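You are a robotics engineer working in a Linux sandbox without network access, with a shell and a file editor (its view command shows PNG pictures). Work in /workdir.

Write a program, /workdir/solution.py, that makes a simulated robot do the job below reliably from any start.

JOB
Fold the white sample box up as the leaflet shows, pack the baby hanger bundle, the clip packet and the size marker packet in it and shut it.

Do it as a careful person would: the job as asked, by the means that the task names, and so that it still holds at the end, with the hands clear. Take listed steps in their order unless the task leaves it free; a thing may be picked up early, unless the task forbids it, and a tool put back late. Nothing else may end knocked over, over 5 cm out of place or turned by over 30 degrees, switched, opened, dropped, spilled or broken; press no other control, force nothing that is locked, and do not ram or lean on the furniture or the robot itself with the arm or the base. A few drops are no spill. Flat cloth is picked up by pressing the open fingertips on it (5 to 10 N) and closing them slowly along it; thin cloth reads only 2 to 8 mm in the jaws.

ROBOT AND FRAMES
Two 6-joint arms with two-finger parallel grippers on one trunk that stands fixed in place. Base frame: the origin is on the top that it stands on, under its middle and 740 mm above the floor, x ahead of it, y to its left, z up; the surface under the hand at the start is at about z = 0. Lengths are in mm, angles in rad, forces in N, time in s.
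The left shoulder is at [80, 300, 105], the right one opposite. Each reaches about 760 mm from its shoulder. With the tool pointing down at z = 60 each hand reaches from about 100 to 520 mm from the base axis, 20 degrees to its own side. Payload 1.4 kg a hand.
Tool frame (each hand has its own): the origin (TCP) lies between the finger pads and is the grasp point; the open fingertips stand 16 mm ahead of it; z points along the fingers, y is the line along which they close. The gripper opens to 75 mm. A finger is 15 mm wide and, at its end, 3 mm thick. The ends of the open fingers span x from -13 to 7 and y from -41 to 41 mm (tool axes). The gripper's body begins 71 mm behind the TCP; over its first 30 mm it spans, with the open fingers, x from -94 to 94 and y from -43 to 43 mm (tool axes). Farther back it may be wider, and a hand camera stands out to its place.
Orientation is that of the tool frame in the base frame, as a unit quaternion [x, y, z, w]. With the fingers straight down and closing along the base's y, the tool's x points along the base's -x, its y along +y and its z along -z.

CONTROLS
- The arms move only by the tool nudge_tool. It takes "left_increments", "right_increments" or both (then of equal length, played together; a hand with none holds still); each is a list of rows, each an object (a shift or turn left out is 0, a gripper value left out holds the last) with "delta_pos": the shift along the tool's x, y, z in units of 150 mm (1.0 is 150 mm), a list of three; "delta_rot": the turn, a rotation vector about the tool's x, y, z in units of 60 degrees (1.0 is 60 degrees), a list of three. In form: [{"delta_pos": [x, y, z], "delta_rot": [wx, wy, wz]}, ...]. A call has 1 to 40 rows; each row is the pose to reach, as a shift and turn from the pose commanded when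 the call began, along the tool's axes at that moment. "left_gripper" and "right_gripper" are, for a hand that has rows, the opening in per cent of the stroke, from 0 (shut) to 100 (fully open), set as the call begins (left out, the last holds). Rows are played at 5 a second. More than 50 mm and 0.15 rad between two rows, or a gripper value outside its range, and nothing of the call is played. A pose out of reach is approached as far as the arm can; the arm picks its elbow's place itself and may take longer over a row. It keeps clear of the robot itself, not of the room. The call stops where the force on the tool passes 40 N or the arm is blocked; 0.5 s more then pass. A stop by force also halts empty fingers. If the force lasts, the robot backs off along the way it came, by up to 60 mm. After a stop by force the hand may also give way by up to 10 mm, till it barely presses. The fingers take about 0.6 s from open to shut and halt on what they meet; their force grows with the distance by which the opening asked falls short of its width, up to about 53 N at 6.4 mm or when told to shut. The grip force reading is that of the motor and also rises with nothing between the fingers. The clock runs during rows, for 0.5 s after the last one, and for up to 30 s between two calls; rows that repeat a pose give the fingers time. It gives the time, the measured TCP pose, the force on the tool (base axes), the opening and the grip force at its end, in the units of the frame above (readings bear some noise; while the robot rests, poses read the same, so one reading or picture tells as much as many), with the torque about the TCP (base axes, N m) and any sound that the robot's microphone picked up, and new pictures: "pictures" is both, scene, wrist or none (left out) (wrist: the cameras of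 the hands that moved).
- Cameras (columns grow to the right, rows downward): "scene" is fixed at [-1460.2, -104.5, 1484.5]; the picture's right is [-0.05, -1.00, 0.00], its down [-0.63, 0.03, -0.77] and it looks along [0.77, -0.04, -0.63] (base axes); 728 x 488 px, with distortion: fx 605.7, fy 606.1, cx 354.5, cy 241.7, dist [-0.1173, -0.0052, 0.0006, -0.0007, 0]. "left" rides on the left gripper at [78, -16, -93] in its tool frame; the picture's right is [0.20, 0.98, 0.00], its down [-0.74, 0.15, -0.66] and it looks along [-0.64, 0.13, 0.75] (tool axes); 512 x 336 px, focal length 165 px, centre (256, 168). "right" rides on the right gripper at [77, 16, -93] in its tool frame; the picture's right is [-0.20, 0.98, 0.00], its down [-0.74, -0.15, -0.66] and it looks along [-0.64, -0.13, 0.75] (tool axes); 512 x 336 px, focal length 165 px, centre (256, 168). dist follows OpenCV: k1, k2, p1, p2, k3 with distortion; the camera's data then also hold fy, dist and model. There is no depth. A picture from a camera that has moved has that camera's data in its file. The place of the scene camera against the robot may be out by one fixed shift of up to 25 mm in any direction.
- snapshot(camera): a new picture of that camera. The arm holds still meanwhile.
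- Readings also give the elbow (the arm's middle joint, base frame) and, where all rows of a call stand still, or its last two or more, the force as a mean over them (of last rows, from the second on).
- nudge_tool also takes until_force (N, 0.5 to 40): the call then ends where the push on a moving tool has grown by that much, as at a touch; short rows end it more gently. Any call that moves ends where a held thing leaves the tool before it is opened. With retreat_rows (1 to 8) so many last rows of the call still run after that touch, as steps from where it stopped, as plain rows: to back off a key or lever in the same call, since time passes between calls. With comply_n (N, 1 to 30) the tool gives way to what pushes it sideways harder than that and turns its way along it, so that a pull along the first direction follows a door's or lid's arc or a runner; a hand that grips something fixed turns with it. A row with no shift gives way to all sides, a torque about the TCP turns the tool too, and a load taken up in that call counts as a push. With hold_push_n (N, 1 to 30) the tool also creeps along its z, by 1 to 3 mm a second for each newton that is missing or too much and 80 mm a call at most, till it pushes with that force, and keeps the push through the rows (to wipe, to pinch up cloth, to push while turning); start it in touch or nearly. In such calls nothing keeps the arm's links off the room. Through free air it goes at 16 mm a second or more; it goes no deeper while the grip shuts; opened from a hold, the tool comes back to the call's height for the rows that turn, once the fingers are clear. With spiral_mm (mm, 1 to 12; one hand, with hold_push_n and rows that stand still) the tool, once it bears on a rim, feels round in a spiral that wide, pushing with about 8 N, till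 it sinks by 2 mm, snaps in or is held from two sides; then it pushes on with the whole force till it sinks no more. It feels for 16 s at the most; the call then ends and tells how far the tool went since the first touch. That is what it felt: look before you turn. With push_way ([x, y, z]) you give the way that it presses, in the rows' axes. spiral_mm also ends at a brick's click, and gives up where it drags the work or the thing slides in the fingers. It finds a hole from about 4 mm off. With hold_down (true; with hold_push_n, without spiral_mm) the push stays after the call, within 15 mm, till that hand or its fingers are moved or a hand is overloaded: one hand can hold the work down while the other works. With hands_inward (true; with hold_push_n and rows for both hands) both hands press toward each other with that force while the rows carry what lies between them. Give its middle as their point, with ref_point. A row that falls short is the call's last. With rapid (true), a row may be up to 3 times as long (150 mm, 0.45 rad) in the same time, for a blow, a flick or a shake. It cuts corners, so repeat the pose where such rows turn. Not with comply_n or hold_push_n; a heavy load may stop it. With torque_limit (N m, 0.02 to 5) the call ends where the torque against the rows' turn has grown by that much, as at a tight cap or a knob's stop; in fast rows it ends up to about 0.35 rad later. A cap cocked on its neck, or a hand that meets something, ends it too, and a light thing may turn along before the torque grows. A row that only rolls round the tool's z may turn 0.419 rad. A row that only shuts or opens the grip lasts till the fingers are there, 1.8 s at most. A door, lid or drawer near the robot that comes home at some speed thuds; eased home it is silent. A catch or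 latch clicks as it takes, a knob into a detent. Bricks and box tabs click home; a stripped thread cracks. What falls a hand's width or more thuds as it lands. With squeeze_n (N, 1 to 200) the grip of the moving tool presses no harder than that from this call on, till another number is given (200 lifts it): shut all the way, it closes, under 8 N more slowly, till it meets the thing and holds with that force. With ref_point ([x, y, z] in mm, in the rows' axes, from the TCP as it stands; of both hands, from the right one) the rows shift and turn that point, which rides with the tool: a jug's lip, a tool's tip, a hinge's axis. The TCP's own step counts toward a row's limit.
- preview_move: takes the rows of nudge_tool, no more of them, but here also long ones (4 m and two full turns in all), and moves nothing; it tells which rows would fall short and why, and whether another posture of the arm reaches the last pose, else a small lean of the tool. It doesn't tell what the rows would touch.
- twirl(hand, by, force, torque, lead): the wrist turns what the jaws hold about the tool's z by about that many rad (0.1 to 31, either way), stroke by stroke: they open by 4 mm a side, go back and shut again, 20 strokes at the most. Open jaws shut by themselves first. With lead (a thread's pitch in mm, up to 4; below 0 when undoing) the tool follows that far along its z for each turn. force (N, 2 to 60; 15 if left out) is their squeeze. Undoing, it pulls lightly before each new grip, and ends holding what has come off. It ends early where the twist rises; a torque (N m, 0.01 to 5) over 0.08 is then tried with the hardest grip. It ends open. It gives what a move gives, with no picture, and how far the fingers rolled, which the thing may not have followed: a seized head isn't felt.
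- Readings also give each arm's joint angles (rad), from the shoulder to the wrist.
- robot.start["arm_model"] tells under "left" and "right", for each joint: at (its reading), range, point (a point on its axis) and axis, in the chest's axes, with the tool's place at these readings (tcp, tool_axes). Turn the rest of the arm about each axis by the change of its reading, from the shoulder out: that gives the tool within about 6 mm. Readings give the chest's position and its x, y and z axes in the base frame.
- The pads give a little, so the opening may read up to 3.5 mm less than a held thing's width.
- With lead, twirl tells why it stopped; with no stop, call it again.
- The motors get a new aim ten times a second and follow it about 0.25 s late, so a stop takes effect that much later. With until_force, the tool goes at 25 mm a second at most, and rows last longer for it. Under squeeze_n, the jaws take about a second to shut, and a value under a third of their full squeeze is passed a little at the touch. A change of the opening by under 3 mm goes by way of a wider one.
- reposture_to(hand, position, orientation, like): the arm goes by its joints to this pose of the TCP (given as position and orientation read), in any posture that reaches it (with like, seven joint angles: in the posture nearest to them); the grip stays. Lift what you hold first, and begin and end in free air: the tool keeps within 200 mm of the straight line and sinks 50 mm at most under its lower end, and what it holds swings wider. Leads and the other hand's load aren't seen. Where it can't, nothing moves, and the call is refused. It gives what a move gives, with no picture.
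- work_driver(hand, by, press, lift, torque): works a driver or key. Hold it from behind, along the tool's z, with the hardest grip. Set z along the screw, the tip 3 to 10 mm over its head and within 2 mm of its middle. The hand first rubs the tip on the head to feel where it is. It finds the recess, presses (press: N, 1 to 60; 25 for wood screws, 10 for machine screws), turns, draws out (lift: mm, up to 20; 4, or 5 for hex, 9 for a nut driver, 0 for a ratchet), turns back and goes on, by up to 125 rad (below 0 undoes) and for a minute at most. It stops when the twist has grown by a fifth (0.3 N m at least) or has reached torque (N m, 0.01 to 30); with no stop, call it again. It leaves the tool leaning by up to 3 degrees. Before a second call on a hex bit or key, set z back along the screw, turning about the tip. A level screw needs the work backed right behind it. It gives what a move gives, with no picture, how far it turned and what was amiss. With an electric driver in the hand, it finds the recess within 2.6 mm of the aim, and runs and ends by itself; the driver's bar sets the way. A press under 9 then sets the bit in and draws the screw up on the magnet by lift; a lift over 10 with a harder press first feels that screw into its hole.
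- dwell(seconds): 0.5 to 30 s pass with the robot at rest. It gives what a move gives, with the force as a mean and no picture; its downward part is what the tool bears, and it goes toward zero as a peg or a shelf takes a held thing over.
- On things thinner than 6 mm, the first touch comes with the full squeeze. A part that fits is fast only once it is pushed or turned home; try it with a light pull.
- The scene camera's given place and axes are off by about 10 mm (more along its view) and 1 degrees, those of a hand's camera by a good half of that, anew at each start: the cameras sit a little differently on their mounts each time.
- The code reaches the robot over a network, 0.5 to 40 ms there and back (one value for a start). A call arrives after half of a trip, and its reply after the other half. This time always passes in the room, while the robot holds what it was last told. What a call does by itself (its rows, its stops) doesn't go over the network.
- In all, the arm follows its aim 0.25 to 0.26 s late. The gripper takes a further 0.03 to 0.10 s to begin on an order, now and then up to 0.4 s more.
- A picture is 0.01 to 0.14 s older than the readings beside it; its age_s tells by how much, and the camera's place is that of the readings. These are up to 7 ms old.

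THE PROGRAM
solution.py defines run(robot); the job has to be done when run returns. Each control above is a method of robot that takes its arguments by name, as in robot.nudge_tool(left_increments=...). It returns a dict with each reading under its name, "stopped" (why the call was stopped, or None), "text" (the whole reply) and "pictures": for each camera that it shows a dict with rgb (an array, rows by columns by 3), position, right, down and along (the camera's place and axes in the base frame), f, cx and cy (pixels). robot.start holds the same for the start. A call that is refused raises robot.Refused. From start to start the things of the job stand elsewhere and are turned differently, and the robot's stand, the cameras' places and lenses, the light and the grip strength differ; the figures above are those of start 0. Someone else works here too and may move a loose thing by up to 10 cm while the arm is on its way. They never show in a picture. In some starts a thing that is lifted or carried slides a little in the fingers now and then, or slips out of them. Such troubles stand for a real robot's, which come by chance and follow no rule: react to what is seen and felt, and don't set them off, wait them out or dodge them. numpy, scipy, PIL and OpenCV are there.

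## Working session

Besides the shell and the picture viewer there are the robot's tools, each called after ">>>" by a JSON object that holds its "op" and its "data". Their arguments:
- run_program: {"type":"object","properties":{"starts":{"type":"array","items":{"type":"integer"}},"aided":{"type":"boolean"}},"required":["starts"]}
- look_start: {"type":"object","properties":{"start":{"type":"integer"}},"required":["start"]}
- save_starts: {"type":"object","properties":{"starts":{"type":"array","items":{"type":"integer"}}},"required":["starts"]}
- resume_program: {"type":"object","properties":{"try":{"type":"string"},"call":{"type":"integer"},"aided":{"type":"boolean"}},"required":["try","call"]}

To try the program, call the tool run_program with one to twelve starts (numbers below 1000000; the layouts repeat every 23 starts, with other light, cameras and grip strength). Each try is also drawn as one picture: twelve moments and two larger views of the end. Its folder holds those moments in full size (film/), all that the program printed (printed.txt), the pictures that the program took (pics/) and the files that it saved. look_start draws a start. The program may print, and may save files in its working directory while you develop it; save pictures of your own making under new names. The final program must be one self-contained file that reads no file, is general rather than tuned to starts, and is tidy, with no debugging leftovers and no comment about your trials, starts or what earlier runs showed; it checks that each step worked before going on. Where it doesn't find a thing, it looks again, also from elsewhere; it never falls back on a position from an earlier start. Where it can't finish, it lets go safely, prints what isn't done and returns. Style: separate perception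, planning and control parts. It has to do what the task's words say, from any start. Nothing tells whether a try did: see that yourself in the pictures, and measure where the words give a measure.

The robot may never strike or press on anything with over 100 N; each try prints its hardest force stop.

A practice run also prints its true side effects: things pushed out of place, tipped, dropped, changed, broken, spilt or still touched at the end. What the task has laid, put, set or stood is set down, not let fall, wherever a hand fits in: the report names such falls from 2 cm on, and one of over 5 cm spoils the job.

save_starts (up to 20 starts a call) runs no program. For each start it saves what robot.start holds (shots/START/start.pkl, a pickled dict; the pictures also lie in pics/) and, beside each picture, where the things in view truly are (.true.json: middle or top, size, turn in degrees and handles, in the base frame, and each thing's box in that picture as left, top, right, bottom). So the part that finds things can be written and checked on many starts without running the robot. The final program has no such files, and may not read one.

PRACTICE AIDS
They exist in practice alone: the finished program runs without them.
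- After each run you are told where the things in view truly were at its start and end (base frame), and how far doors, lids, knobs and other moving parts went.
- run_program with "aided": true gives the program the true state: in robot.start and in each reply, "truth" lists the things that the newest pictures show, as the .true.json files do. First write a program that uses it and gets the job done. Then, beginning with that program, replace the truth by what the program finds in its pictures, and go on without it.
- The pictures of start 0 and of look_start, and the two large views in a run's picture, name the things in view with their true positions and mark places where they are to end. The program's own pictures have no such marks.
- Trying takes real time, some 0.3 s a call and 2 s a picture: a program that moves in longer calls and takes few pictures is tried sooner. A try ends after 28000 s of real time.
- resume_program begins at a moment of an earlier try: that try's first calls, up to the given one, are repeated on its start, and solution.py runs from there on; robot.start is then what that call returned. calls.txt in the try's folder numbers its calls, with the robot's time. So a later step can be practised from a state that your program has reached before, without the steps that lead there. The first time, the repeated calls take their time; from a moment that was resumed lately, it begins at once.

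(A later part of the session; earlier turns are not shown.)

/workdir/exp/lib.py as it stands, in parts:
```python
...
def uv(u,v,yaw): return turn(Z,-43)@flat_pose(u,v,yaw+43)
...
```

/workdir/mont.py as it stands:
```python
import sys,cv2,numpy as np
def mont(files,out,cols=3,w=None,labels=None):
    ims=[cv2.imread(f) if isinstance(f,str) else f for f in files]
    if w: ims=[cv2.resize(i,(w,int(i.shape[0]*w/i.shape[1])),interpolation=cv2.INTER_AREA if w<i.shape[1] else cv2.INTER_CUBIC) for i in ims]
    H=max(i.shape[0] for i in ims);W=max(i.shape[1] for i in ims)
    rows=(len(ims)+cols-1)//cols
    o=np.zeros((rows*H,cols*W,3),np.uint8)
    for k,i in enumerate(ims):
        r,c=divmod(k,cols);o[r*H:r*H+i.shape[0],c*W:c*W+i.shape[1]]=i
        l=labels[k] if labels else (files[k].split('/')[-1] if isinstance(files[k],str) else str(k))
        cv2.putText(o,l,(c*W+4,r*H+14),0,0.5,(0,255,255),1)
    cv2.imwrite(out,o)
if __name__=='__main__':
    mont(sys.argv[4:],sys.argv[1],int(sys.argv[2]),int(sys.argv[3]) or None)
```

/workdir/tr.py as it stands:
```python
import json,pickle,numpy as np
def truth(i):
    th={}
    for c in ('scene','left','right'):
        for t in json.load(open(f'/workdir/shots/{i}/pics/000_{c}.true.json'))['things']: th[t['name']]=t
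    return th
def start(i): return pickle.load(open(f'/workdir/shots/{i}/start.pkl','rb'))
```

>>> {"op": "resume_program", "data": {"try": "044_start12", "call": 291, "aided": true}}

```text
start 12: the program ran to its end; ended at 694 s after 10 calls; force stops 0; side effects: samples lid is still touched; picture: runs/046_start12/film.png
truly, at the start (base frame, mm): white sample box middle [320.0, -315.0, 2.0], turned 53.0 degrees; baby hanger bundle middle [210.0, 102.0, 8.0], turned 49.0 degrees; white sample box inside top [319.0, -314.0, 3.0], turned 53.0 degrees; clip packet middle [310.0, 314.0, 9.0], turned -21.0 degrees; size marker packet middle [537.0, -549.0, 9.0], turned -139.0 degrees; white sample box right side middle [405.0, -203.0, 2.0], turned to 0.0 degrees (shut 90.0, open 0.0); white sample box front wall middle [417.0, -388.0, 2.0], turned to -0.0 degrees (shut 90.0, open 0.0); white sample box right front ear middle [499.0, -274.0, 2.0], turned to -0.0 degrees (shut 90.0, open 0.0); white sample box wall top middle [443.0, -408.0, 2.0], turned to -0.0 degrees (shut 90.0, open 0.0); white sample box inner wall middle [468.0, -427.0, 2.0], turned to -0.0 degrees (shut 90.0, open 0.0); white sample box back wall middle [224.0, -242.0, 2.0], turned to -0.0 degrees (shut 90.0, open 0.0); white sample box right back ear middle [311.0, -132.0, 2.0], turned to 0.0 degrees (shut 90.0, open 0.0); leaflet middle [572.0, -137.0, 133.0], turned -34.0 degrees; white sample box left side middle [236.0, -427.0, 2.0], turned to 0.0 degrees (shut 90.0, open 0.0); white sample box left front ear middle [330.0, -498.0, 2.0], turned to -0.0 degrees (shut 90.0, open 0.0); white sample box left back ear middle [142.0, -356.0, 2.0], turned to 0.0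 degrees (shut 90.0, open 0.0)
truly, at the end (base frame, mm): white sample box middle [293.0, -391.0, 2.0], turned 45.0 degrees; baby hanger bundle middle [210.0, 102.0, 8.0], turned 49.0 degrees; white sample box inside top [292.0, -390.0, 3.0], turned 45.0 degrees; size marker packet middle [537.0, -549.0, 9.0], turned -139.0 degrees; white sample box wall top middle [355.0, -454.0, 60.0], turned to 88.3 degrees (shut 90.0, open 0.0); white sample box inner wall middle [353.0, -451.0, 31.0], turned to 91.0 degrees (shut 90.0, open 0.0); white sample box front wall middle [358.0, -456.0, 31.0], turned to 89.5 degrees (shut 90.0, open 0.0); white sample box right lid wing middle [216.0, -129.0, 2.0], turned to 0.5 degrees (shut 90.0, open 0.0); white sample box lid middle [126.0, -223.0, 1.0], turned to 0.0 degrees (shut 90.0, open 0.0); white sample box right front ear middle [414.0, -395.0, 31.0], turned to 89.6 degrees (shut 90.0, open 0.0); white sample box lid flap middle [48.0, -145.0, 2.0], turned to 0.3 degrees (shut 90.0, open 0.0); white sample box left side middle [214.0, -470.0, 31.0], turned to 89.2 degrees (shut 90.0, open 0.0); white sample box right back ear middle [296.0, -224.0, 30.0], turned to -15.0 degrees (shut 90.0, open 0.0); white sample box back wall middle [208.0, -305.0, 2.0], turned to -0.1 degrees (shut 90.0, open 0.0); white sample box right side middle [372.0, -312.0, 31.0], turned to 89.2 degrees (shut 90.0, open 0.0); white sample box left lid wing middle [32.0, -312.0, 2.0], turned to 0.6 degrees (shut 90.0, open 0.0)
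truly, parts that move: white sample box right side turns from 90 (shut) to 0 (open) degrees: 0 at the start, 0 to 89.2 on the way, 89.2 at the end; white sample box front wall turns from 90 (shut) to 0 (open) degrees: -0 at the start, -0 to 90.5 on the way, 89.5 at the end; white sample box right front ear turns from 90 (shut) to 0 (open) degrees: -0 at the start, -0 to 90 on the way, 89.6 at the end; white sample box wall top turns from 90 (shut) to 0 (open) degrees: -0 at the start, -0 to 89.4 on the way, 88.3 at the end; white sample box inner wall turns from 90 (shut) to 0 (open) degrees: -0 at the start, -0 to 120.3 on the way, 91 at the end; white sample box back wall turns from 90 (shut) to 0 (open) degrees: -0 at the start, -0.9 to 0.6 on the way, -0.1 at the end; white sample box right back ear turns from 90 (shut) to 0 (open) degrees: 0 at the start, -15 to 0 on the way, -15 at the end; white sample box left side turns from 90 (shut) to 0 (open) degrees: 0 at the start, 0 to 89.2 on the way, 89.2 at the end
292 s tip[-34 -83 26] e[2 6 -1]1d F[1 3 -2] M[-2 -12 -11] g39.9/0 [293 -391 2]45 iw=99 fw=88 wt=52 rfe=89 ls=88 rbe=-15 rs=88 lfe=90 lbe=-24
293 shut tip[-35 -87 28] e[0 1 2]0d F[-2 4 1] M[-6 2 3] g9.0/10 [293 -391 3]45 t1 iw=120 fw=90 wt=59
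      [90.5, 58.9, 120.3]
294 on tip[-34 -88 25] e[1 1 6]0d F[1 0 6] M[9 -11 4] g8.9/10 [293 -391 2]45 
295 F18 tip[-36 -86 22] e[-1 2 3]1d F[-1 1 24] M[-7 -250 16] g9.0/10  iw=117 wt=62
      [90.3, 62.4, 117.2]
296 F26 tip[-36 -85 19] e[-1 3 -1]1d F[0 0 29] M[-9 -315 26] g8.9/12  iw=111 wt=70
      [90.0, 69.5, 110.6]
297 F32 tip[-36 -85 18] e[-1 3 -2]1d F[0 0 33] M[-18 -363 32] g9.3/13  iw=103 wt=77
      [90.0, 77.0, 103.3]
  SOUND heard: click, click
298 creep tip[-36 -85 17] e[-1 3 -2]1d F[0 0 35] M[-6 -384 12] g9.3/12  iw=100 wt=80
      [90.0, 80.1, 100.3]
299 10.2 tip[-36 -85 16] e[-1 3 -3]1d F[0 0 34] M[-9 -385 11] g10.3/0  iw=91 wt=89
      [89.6, 89.4, 91.0]
300 off tip[-34 -87 28] e[1 1 -1]1d F[-1 2 -2] M[-8 2 4] g10.3/0  wt=88
301 open tip[-34 -88 28] e[1 0 0]0d F[0 2 -2] M[-4 -1 4] g40.4/0  
      [89.5, 88.3, 91.0]
```

```bash
cd /workdir
cat lay.py | head -40; python3 - <<'E'
import sys;sys.path.insert(0,'/workdir')
from tr import *
import numpy as np
c,s=np.cos(np.radians(-43)),np.sin(np.radians(-43))
UV=lambda p:(int(c*p[0]+s*p[1]),int(-s*p[0]+c*p[1]))
for i in range(23):
    t=truth(i);L=t.get('leaflet');o=f"{i} "
    if L:
        a=np.radians(L['yaw']);ex=np.array([np.cos(a),np.sin(a)]);ey=np.array([-ex[1],ex[0]]);C=np.array(L['centre'][:2])
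        o+=f"leaf {UV(C-210*ex-96*ey)}-{UV(C+210*ex-96*ey)} "
    for n in ('white sample box','baby hanger bundle','clip packet','size marker packet'):
        if n in t: o+=f"{n[:4]} {UV(t[n]['centre'])}{t[n]['yaw']:.0f} "
    print(o)
E
```

```text
import sys;sys.path.insert(0,'/workdir')
import numpy as np,cv2
from tr import *
from mont import mont
exec(open('src/a_geometry.py').read())
def px(p): p=np.asarray(p,float);return np.stack([(650-p[...,1])/4,(950-p[...,0])/4],-1).round().astype(np.int32)
def draw(i):
    t=truth(i);im=np.full((320,410,3),60,np.uint8)
    for x in range(-200,1000,200): cv2.line(im,tuple(px((x,650))),tuple(px((x,-1000))),(80,80,80))
    for y in range(-1000,700,200): cv2.line(im,tuple(px((950,y))),tuple(px((-400,y))),(80,80,80))
    b=t['white sample box'];B=Box(flat_pose(*b['centre'][:2],b['yaw']))
    for n,F in B.panels().items(): cv2.polylines(im,[px(apply(F,PANELS[n].outline))],True,(255,255,255))
    for n,c in (('leaflet',(0,255,255)),('baby hanger bundle',(200,100,255)),('clip packet',(0,255,0)),('size marker packet',(0,140,255))):
        if n in t:
            x=t[n];s=np.array(x['size'][:2])/2;cv2.polylines(im,[px(apply(flat_pose(*x['centre'][:2],x['yaw']),[(s[0],s[1],0),(-s[0],s[1],0),(-s[0],-s[1],0),(s[0],-s[1],0)]))],True,c)
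    for p in ((60,300),(60,-300),(0,0)): cv2.circle(im,tuple(px(p)),10,(0,0,255),-1)
    E=flat_pose(0,0,-43);cv2.line(im,tuple(px(apply(E,(-300,-251,0)))),tuple(px(apply(E,(1100,-251,0)))),(255,100,0))
    return im
if __name__=='__main__': mont([draw(i) for i in range(23)],'v/lay.png',5,None,[str(i) for i in range(23)])
0 whit (478, -156)54 baby (39, 176)105 clip (319, 404)-92 size (761, -80)-163 
1 leaf (262, 153)-(679, 197) whit (448, -90)43 baby (-8, 195)-178 clip (34, 464)121 size (847, -55)-58 
2 leaf (316, 219)-(731, 153) whit (485, -67)74 baby (125, 204)11 clip (118, 402)-122 size (794, 43)-92 
3 leaf (274, 201)-(693, 179) whit (549, -23)46 baby (153, 272)16 clip (178, 427)-69 size (838, -102)106 
4 leaf (194, 161)-(614, 147) whit (513, -107)65 baby (51, 332)139 clip (259, 449)27 size (703, 129)-46 
5 whit (559, -133)41 baby (65, 337)-120 clip (256, 405)-154 size (795, 56)-106 
6 leaf (209, 161)-(628, 154) whit (422, -84)-144 baby (109, 149)66 clip (115, 338)-73 size (758, 145)5 
7 whit (523, -97)57 baby (37, 176)-14 clip (209, 437)-97 size (823, -100)42 
8 leaf (341, 156)-(761, 149) whit (473, -86)28 baby (16, 317)-35 clip (249, 403)-157 size (891, 4)91 
9 leaf (177, 240)-(597, 225) whit (400, 8)37 baby (-25, 196)-147 clip (109, 423)-100 size (666, 193)-112 
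10 whit (475, -140)31 baby (69, 283)177 clip (414, 412)-81 size (850, -165)96 
11 leaf (281, 247)-(700, 211) whit (481, -59)40 baby (63, 224)-9 clip (101, 446)74 size (864, -36)117 
12 leaf (319, 162)-(734, 227) whit (448, -12)53 baby (84, 217)49 clip (12, 441)-21 size (767, -35)-139 
13 leaf (274, 126)-(684, 220) whit (481, -83)64 baby (61, 169)67 clip (25, 356)-54 size (769, 72)32 
14 whit (525, -120)25 baby (53, 260)-60 clip (113, 104)-155 size (815, -31)110 
15 leaf (302, 228)-(722, 206) whit (431, -95)30 baby (59, 217)-97 clip (185, 440)-116 size (743, -134)115 
16 whit (482, -113)55 baby (111, 247)54 clip (210, 449)-64 size (846, -105)32 
17 whit (468, -128)56 baby (176, 179)47 clip (201, 357)-124 size (771, 20)41 
18 leaf (288, 223)-(708, 237) whit (446, -6)74 baby (83, 217)174 clip (127, 444)-93 size (695, 155)149 
19 leaf (200, 217)-(620, 217) whit (527, -61)54 baby (-39, 174)-141 clip (94, 448)-84 size (829, -68)-87 
20 leaf (368, 151)-(775, 253) whit (467, -82)41 baby (11, 191)-159 clip (214, 317)-149 size (911, 13)-82 
21 leaf (228, 218)-(647, 189) whit (432, -24)43 baby (-25, 188)38 clip (23, 415)57 size (711, -19)155 
22 leaf (263, 147)-(682, 154) whit (495, -63)65 baby (86, 314)139 clip (-92, 388)-28 size (764, -159)173 
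```

View /workdir/v/lay.png

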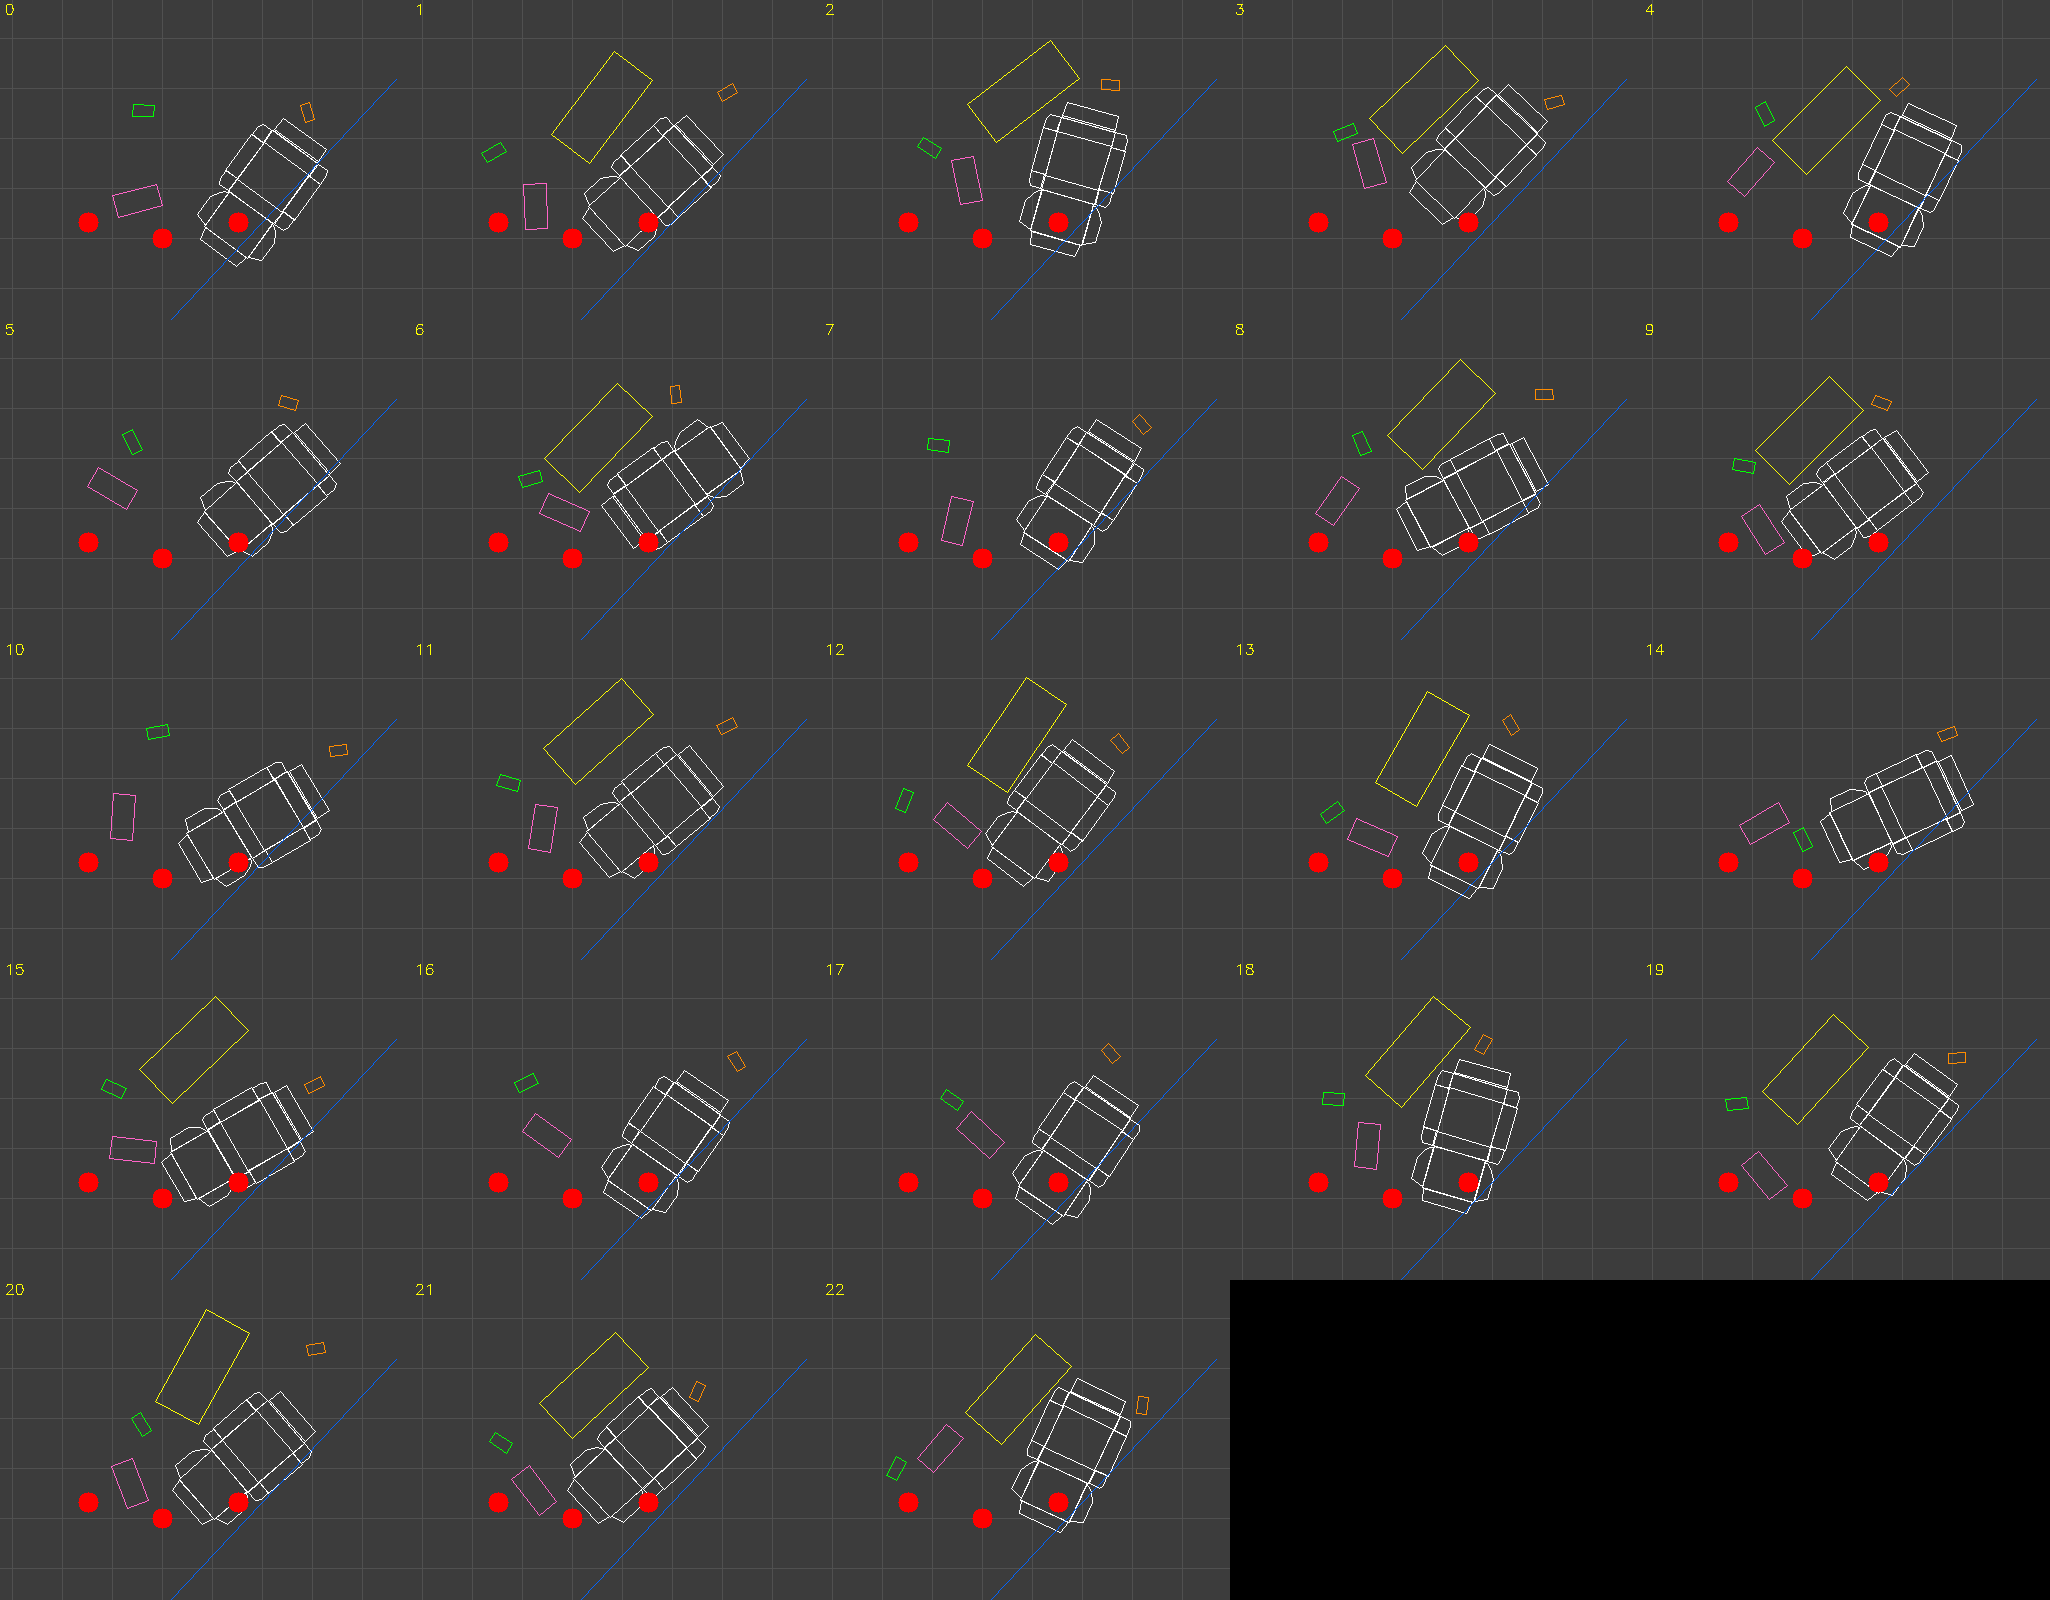

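```bash
cd /workdir
cat a3.py; echo ------; cat a4.py; python3 - <<'E'
import sys;sys.path.insert(0,'/workdir')
from tr import *
s=start(12);print([k for k in s]);print({k:(v if k!='rgb' else v.shape) for k,v in s['pictures']['left'].items()});print({k:(v if k!='rgb' else v.shape) for k,v in s['pictures']['scene'].items()})
E
```

```text
import pickle,cv2,sys
sys.path.insert(0,'exp');from core import *
from scipy.optimize import least_squares
from scipy.ndimage import map_coordinates
V=np.array([[0,-212.8],[44,-212.8],[47,-215.7],[78,-215.7],[81,-212.8],[106.3,-212.8],[109.3,-150.1],[114.3,-148.4],[158,-148.4],[168,-128.3],[168,-88.2],[169.9,-88.2],[169.9,88.2],[168,88.2],[168,128.3],[158,148.4],[114.3,148.4],[107.9,155.9],[121.2,159.5],[135.8,173.5],[147.6,191.6],[157.4,211.2],[157.4,297.1],[106.6,317.1],[102.3,324.7],[90.8,373.1],[0,373.1]])
segs=[(i,i+1) for i in range(len(V)-1) if i not in(1,3,6,10,12,16,23)]
P=[];N=[]
for i,j in segs:
    n=max(2,int(np.linalg.norm(V[i]-V[j])/4));d=(V[j]-V[i])/np.linalg.norm(V[j]-V[i])
    for s in(1,-1):
        for t in (np.arange(n)+1)/(n+1): p=V[i]*(1-t)+V[j]*t;P.append((p[0]*s,p[1],3));N.append((d[1]*s,-d[0],0))
P=np.array(P);N=np.array(N);f=164.8
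def pr(C,P):
    q=app(inv(C),P);return q[:,:2]/q[:,2:]*f+(255.5,167.5),q[:,2]
def d6(x): return pose(Rot.from_rotvec(x[:3]/200).as_matrix(),x[3:6])
def match(C,im,rng):
    u,z=pr(C,P);tt=pr(C,P+np.cross(N,Z))[0]-u;n=np.c_[tt[:,1],-tt[:,0]];n/=np.linalg.norm(n,axis=1)[:,None]
    n*=np.sign(((pr(C,P+N)[0]-u)*n).sum(1))[:,None]
    ss=np.arange(-rng-2,rng+2.01,.25);q=u[:,None]+ss[None,:,None]*n[:,None]
    gr=map_coordinates(im.mean(2),[q[...,1],q[...,0]],order=3,cval=0);bl=map_coordinates(im[...,2]-im[...,0],[q[...,1],q[...,0]],order=1)
    G=gr[:,4:-12]-gr[:,12:-4];m=G.argmax(1);r=np.arange(len(u))
    ok=(z>20)&(G.max(1)>30)&(bl[r,m+16]>8)&(u[:,0]>5)&(u[:,0]<505)&(u[:,1]>5)&(u[:,1]<330)
    return P[ok],u[ok]+ss[m+8][ok,None]*n[ok],n[ok]
def fk(h,q,frames=False):
    T=shift(60,300 if h=='left' else -300,105);F=[]
    for M,ax,a in ((np.eye(4),Z,q[0]),(shift(20),Y,q[1]),(shift(z=264),Y,q[2]),(shift(-60,0,245),Y,q[3]),(shift(z=74.3),-X,q[4]),(np.eye(4),Z,q[5])):
        T=T@M;F.append((T[:3,3].copy(),T[:3,:3]@ax));T=T@pose(rot(ax,a))
    T=T@shift(45,0,165.6)
    return (T,F) if frames else T
if __name__=='__main__':
  for run in ('012_start12','012_start13','012_start35'):
    L=pickle.load(open(f'runs/{run}/log.pkl','rb'))[:26];b=L[0]['truth']['box'];B=pose(rot(Z,rad(b['yaw'])),(*b['centre'][:2],0))
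    D=[]
    for e in L:
        p=e['pics']['right'];C0=pose(Rot.from_matrix(np.stack([p['right'],p['down'],p['along']],1)).as_matrix(),p['position']);C=inv(B)@C0;im=p['rgb'].astype(float)
        for rng in (18,12,8,5,3,2):
            p3,u,n=match(C,im,rng)
            r=least_squares(lambda x:np.r_[((pr(C@d6(x),p3)[0]-u)*n).sum(1),x*.05],np.zeros(6),loss='soft_l1',f_scale=.3,max_nfev=20);C=C@d6(r.x)
        sd=np.sqrt(np.diag(np.linalg.inv(r.jac.T@r.jac)))*.3
        q=ik('right',e['meas']['right']);D.append(dict(q=q,C=B@C,M=inv(e['meas']['right'])@C0,sd=sd,n=len(u),qc=ik('right',e.get('cmd',e['meas']['right'])),qj=e['last']['right_joint angles'],obs=(p3,u,n),B=B,res=np.median(abs(r.fun[:-6]))))
    print(run,[(d['n'],round(d['sd'].max(),1),round(d['res'],2)) for d in D].__repr__().replace('np.float64',''));pickle.dump(D,open(f'v/{run}.pkl','wb'))
    print(np.abs(fk('right',D[0]['q'])-L[0]['meas']['right']).max(), np.array([d['M'][:3,3] for d in D]).std(0))
------
from a3 import *
for run in ('012_start12','012_start13','012_start35'):
    D=[d for d in pickle.load(open(f'v/{run}.pkl','rb')) if d['sd'].max()<1.2 and d['res']<.2];M=D[len(D)//2]['M']
    def grav(q):
        T,F=fk('right',q,True);ms=[(1.47,(F[1][0]+F[2][0])/2),(1.,(F[2][0]+F[3][0])/2),(.47,F[4][0]),(.4,F[4][0]),(.6,app(T,(-45,0,-90)))]
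        return np.array([sum(np.cross((c-p)/1e3,(0,0,-9.81*m))@a for k,(m,c) in enumerate(ms) if k>=j-1) for j,(p,a) in enumerate(F)])
    G=[grav(d['q']) for d in D]
    for mode in range(4):
        def err(x):
            o=[]
            for d,g in zip(D,G):
                q=d['q']+rad(x[:6])
                if mode>=1: q=q+rad(x[12:18])*g
                if mode>=2: q=q+rad(x[18:24])*np.tanh((d['qc']-d['q'])/.002)
                if mode>=3: q=q+rad(x[24:30])*np.tanh(g/.05)
                T=fk('right',q);Tt=d['C']@inv(M@d6(x[6:12]));o.append(np.r_[Tt[:3,3]-T[:3,3],rv(Tt[:3,:3]@T[:3,:3].T)*120])
            return np.array(o)
        r=least_squares(lambda x:np.r_[err(x).ravel(),x*.2],np.zeros(30),loss='soft_l1')
        e=err(r.x);print(run,len(D),mode,'rms',np.sqrt((e**2).mean(0)).round(1),'|',r.x[:6],r.x[6:12],(r.x[12:12+6*mode]).round(2).tolist())
['stopped', 'text', 'clock', 'left_position', 'left_orientation', 'left_ft_force', 'left_moment', 'left_grip_width', 'left_grip_force', 'left_joint angles', 'left_elbow', 'right_position', 'right_orientation', 'right_ft_force', 'right_moment', 'right_grip_width', 'right_grip_force', 'right_joint angles', 'right_elbow', 'chest position', 'chest axes', 'pictures', 'arm_model']
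{'position': array([321. , 278.3, 206.9]), 'right': array([-0.2128,  0.977 , -0.0087]), 'down': array([0.7435, 0.1677, 0.6474]), 'along': array([ 0.634 ,  0.1314, -0.7622]), 'f': 164.8, 'cx': 256.0, 'cy': 168.0, 'age_s': 0.025, 'rgb': (336, 512, 3)}
{'position': array([  707.3, -1093.4,   348.7]), 'right': array([0.913, 0.408, 0.   ]), 'down': array([ 0.1113, -0.2491, -0.9621]), 'along': array([-0.3925,  0.8783, -0.2729]), 'f': 605.7, 'cx': 354.5, 'cy': 241.7, 'fy': 606.1, 'dist': array([-0.1173, -0.0052,  0.0006, -0.0007,  0.    ]), 'model': 'radial', 'age_s': 0.068, 'rgb': (488, 728, 3)}
```

```bash
cd /workdir; ls runs/046_start12/pics runs/044_start12/pics runs/042_start12/pics runs/012_start12/pics | tr '\n' ' '; python3 - <<'E'
import sys;sys.path.insert(0,'/workdir')
from mont import mont
import glob
f=sorted(glob.glob('runs/04[24]_start12/pics/*right.png'))+sorted(glob.glob('runs/012_start12/pics/*right.png'))[3:10:4]
mont(f,'v/a.png',2)
E
```

```text
runs/012_start12/pics: 000_left.json 000_left.png 000_right.json 000_right.png 000_scene.json 000_scene.png 001_right.json 001_right.png 002_right.json 002_right.png 004_right.json 004_right.png 005_right.json 005_right.png 006_right.json 006_right.png 008_right.json 008_right.png 009_right.json 009_right.png 011_right.json 011_right.png 012_right.json 012_right.png 014_right.json 014_right.png 015_right.json 015_right.png 016_right.json 016_right.png 018_right.json 018_right.png 019_right.json 019_right.png 020_right.json 020_right.png 022_right.json 022_right.png 023_right.json 023_right.png 025_right.json 025_right.png 026_right.json 026_right.png 028_right.json 028_right.png 029_right.json 029_right.png 031_right.json 031_right.png 032_right.json 032_right.png 034_right.json 034_right.png 035_right.json 035_right.png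 037_right.json 037_right.png  runs/042_start12/pics: 321_scene.json 321_scene.png 328_scene.json 328_scene.png 333_right.json 333_right.png  runs/044_start12/pics: 341_scene.json 341_scene.png 351_right.json 351_right.png  runs/046_start12/pics: 352_scene.json 352_scene.png 
```

View /workdir/v/a.png

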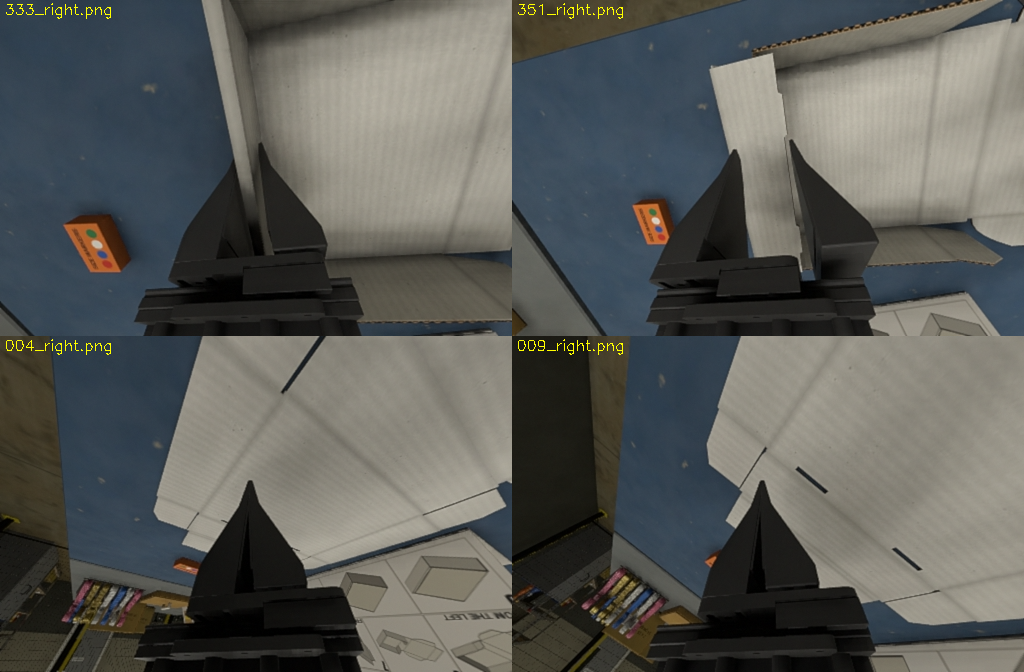

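```bash
cd /workdir; python3 - <<'E'
import cv2,sys,numpy as np
sys.path.insert(0,'/workdir')
from mont import mont
a=cv2.imread('runs/044_start12/pics/351_right.png');b=cv2.imread('runs/012_start12/pics/009_right.png')
z=lambda im,x,y:cv2.resize(im[y:y+80,x:x+120],None,fx=4,fy=4,interpolation=cv2.INTER_NEAREST)
mont([z(a,190,20),z(a,390,200),z(b,180,90),z(b,380,230)],'v/a.png',2)
# mean wrist pictures at start
import glob
for h in ('left','right'):
    ims=np.array([cv2.imread(f) for f in sorted(glob.glob(f'shots/*/pics/000_{h}.png'))]).astype(float)
    dark=(ims.max(-1)<62)&(ims[...,0]-ims[...,2]<14)
    cv2.imwrite(f'v/m_{h}.png',(dark.mean(0)*255).astype(np.uint8))
mont(['v/m_left.png','v/m_right.png'],'v/b.png',2)
E
```

```text
(no output)
```

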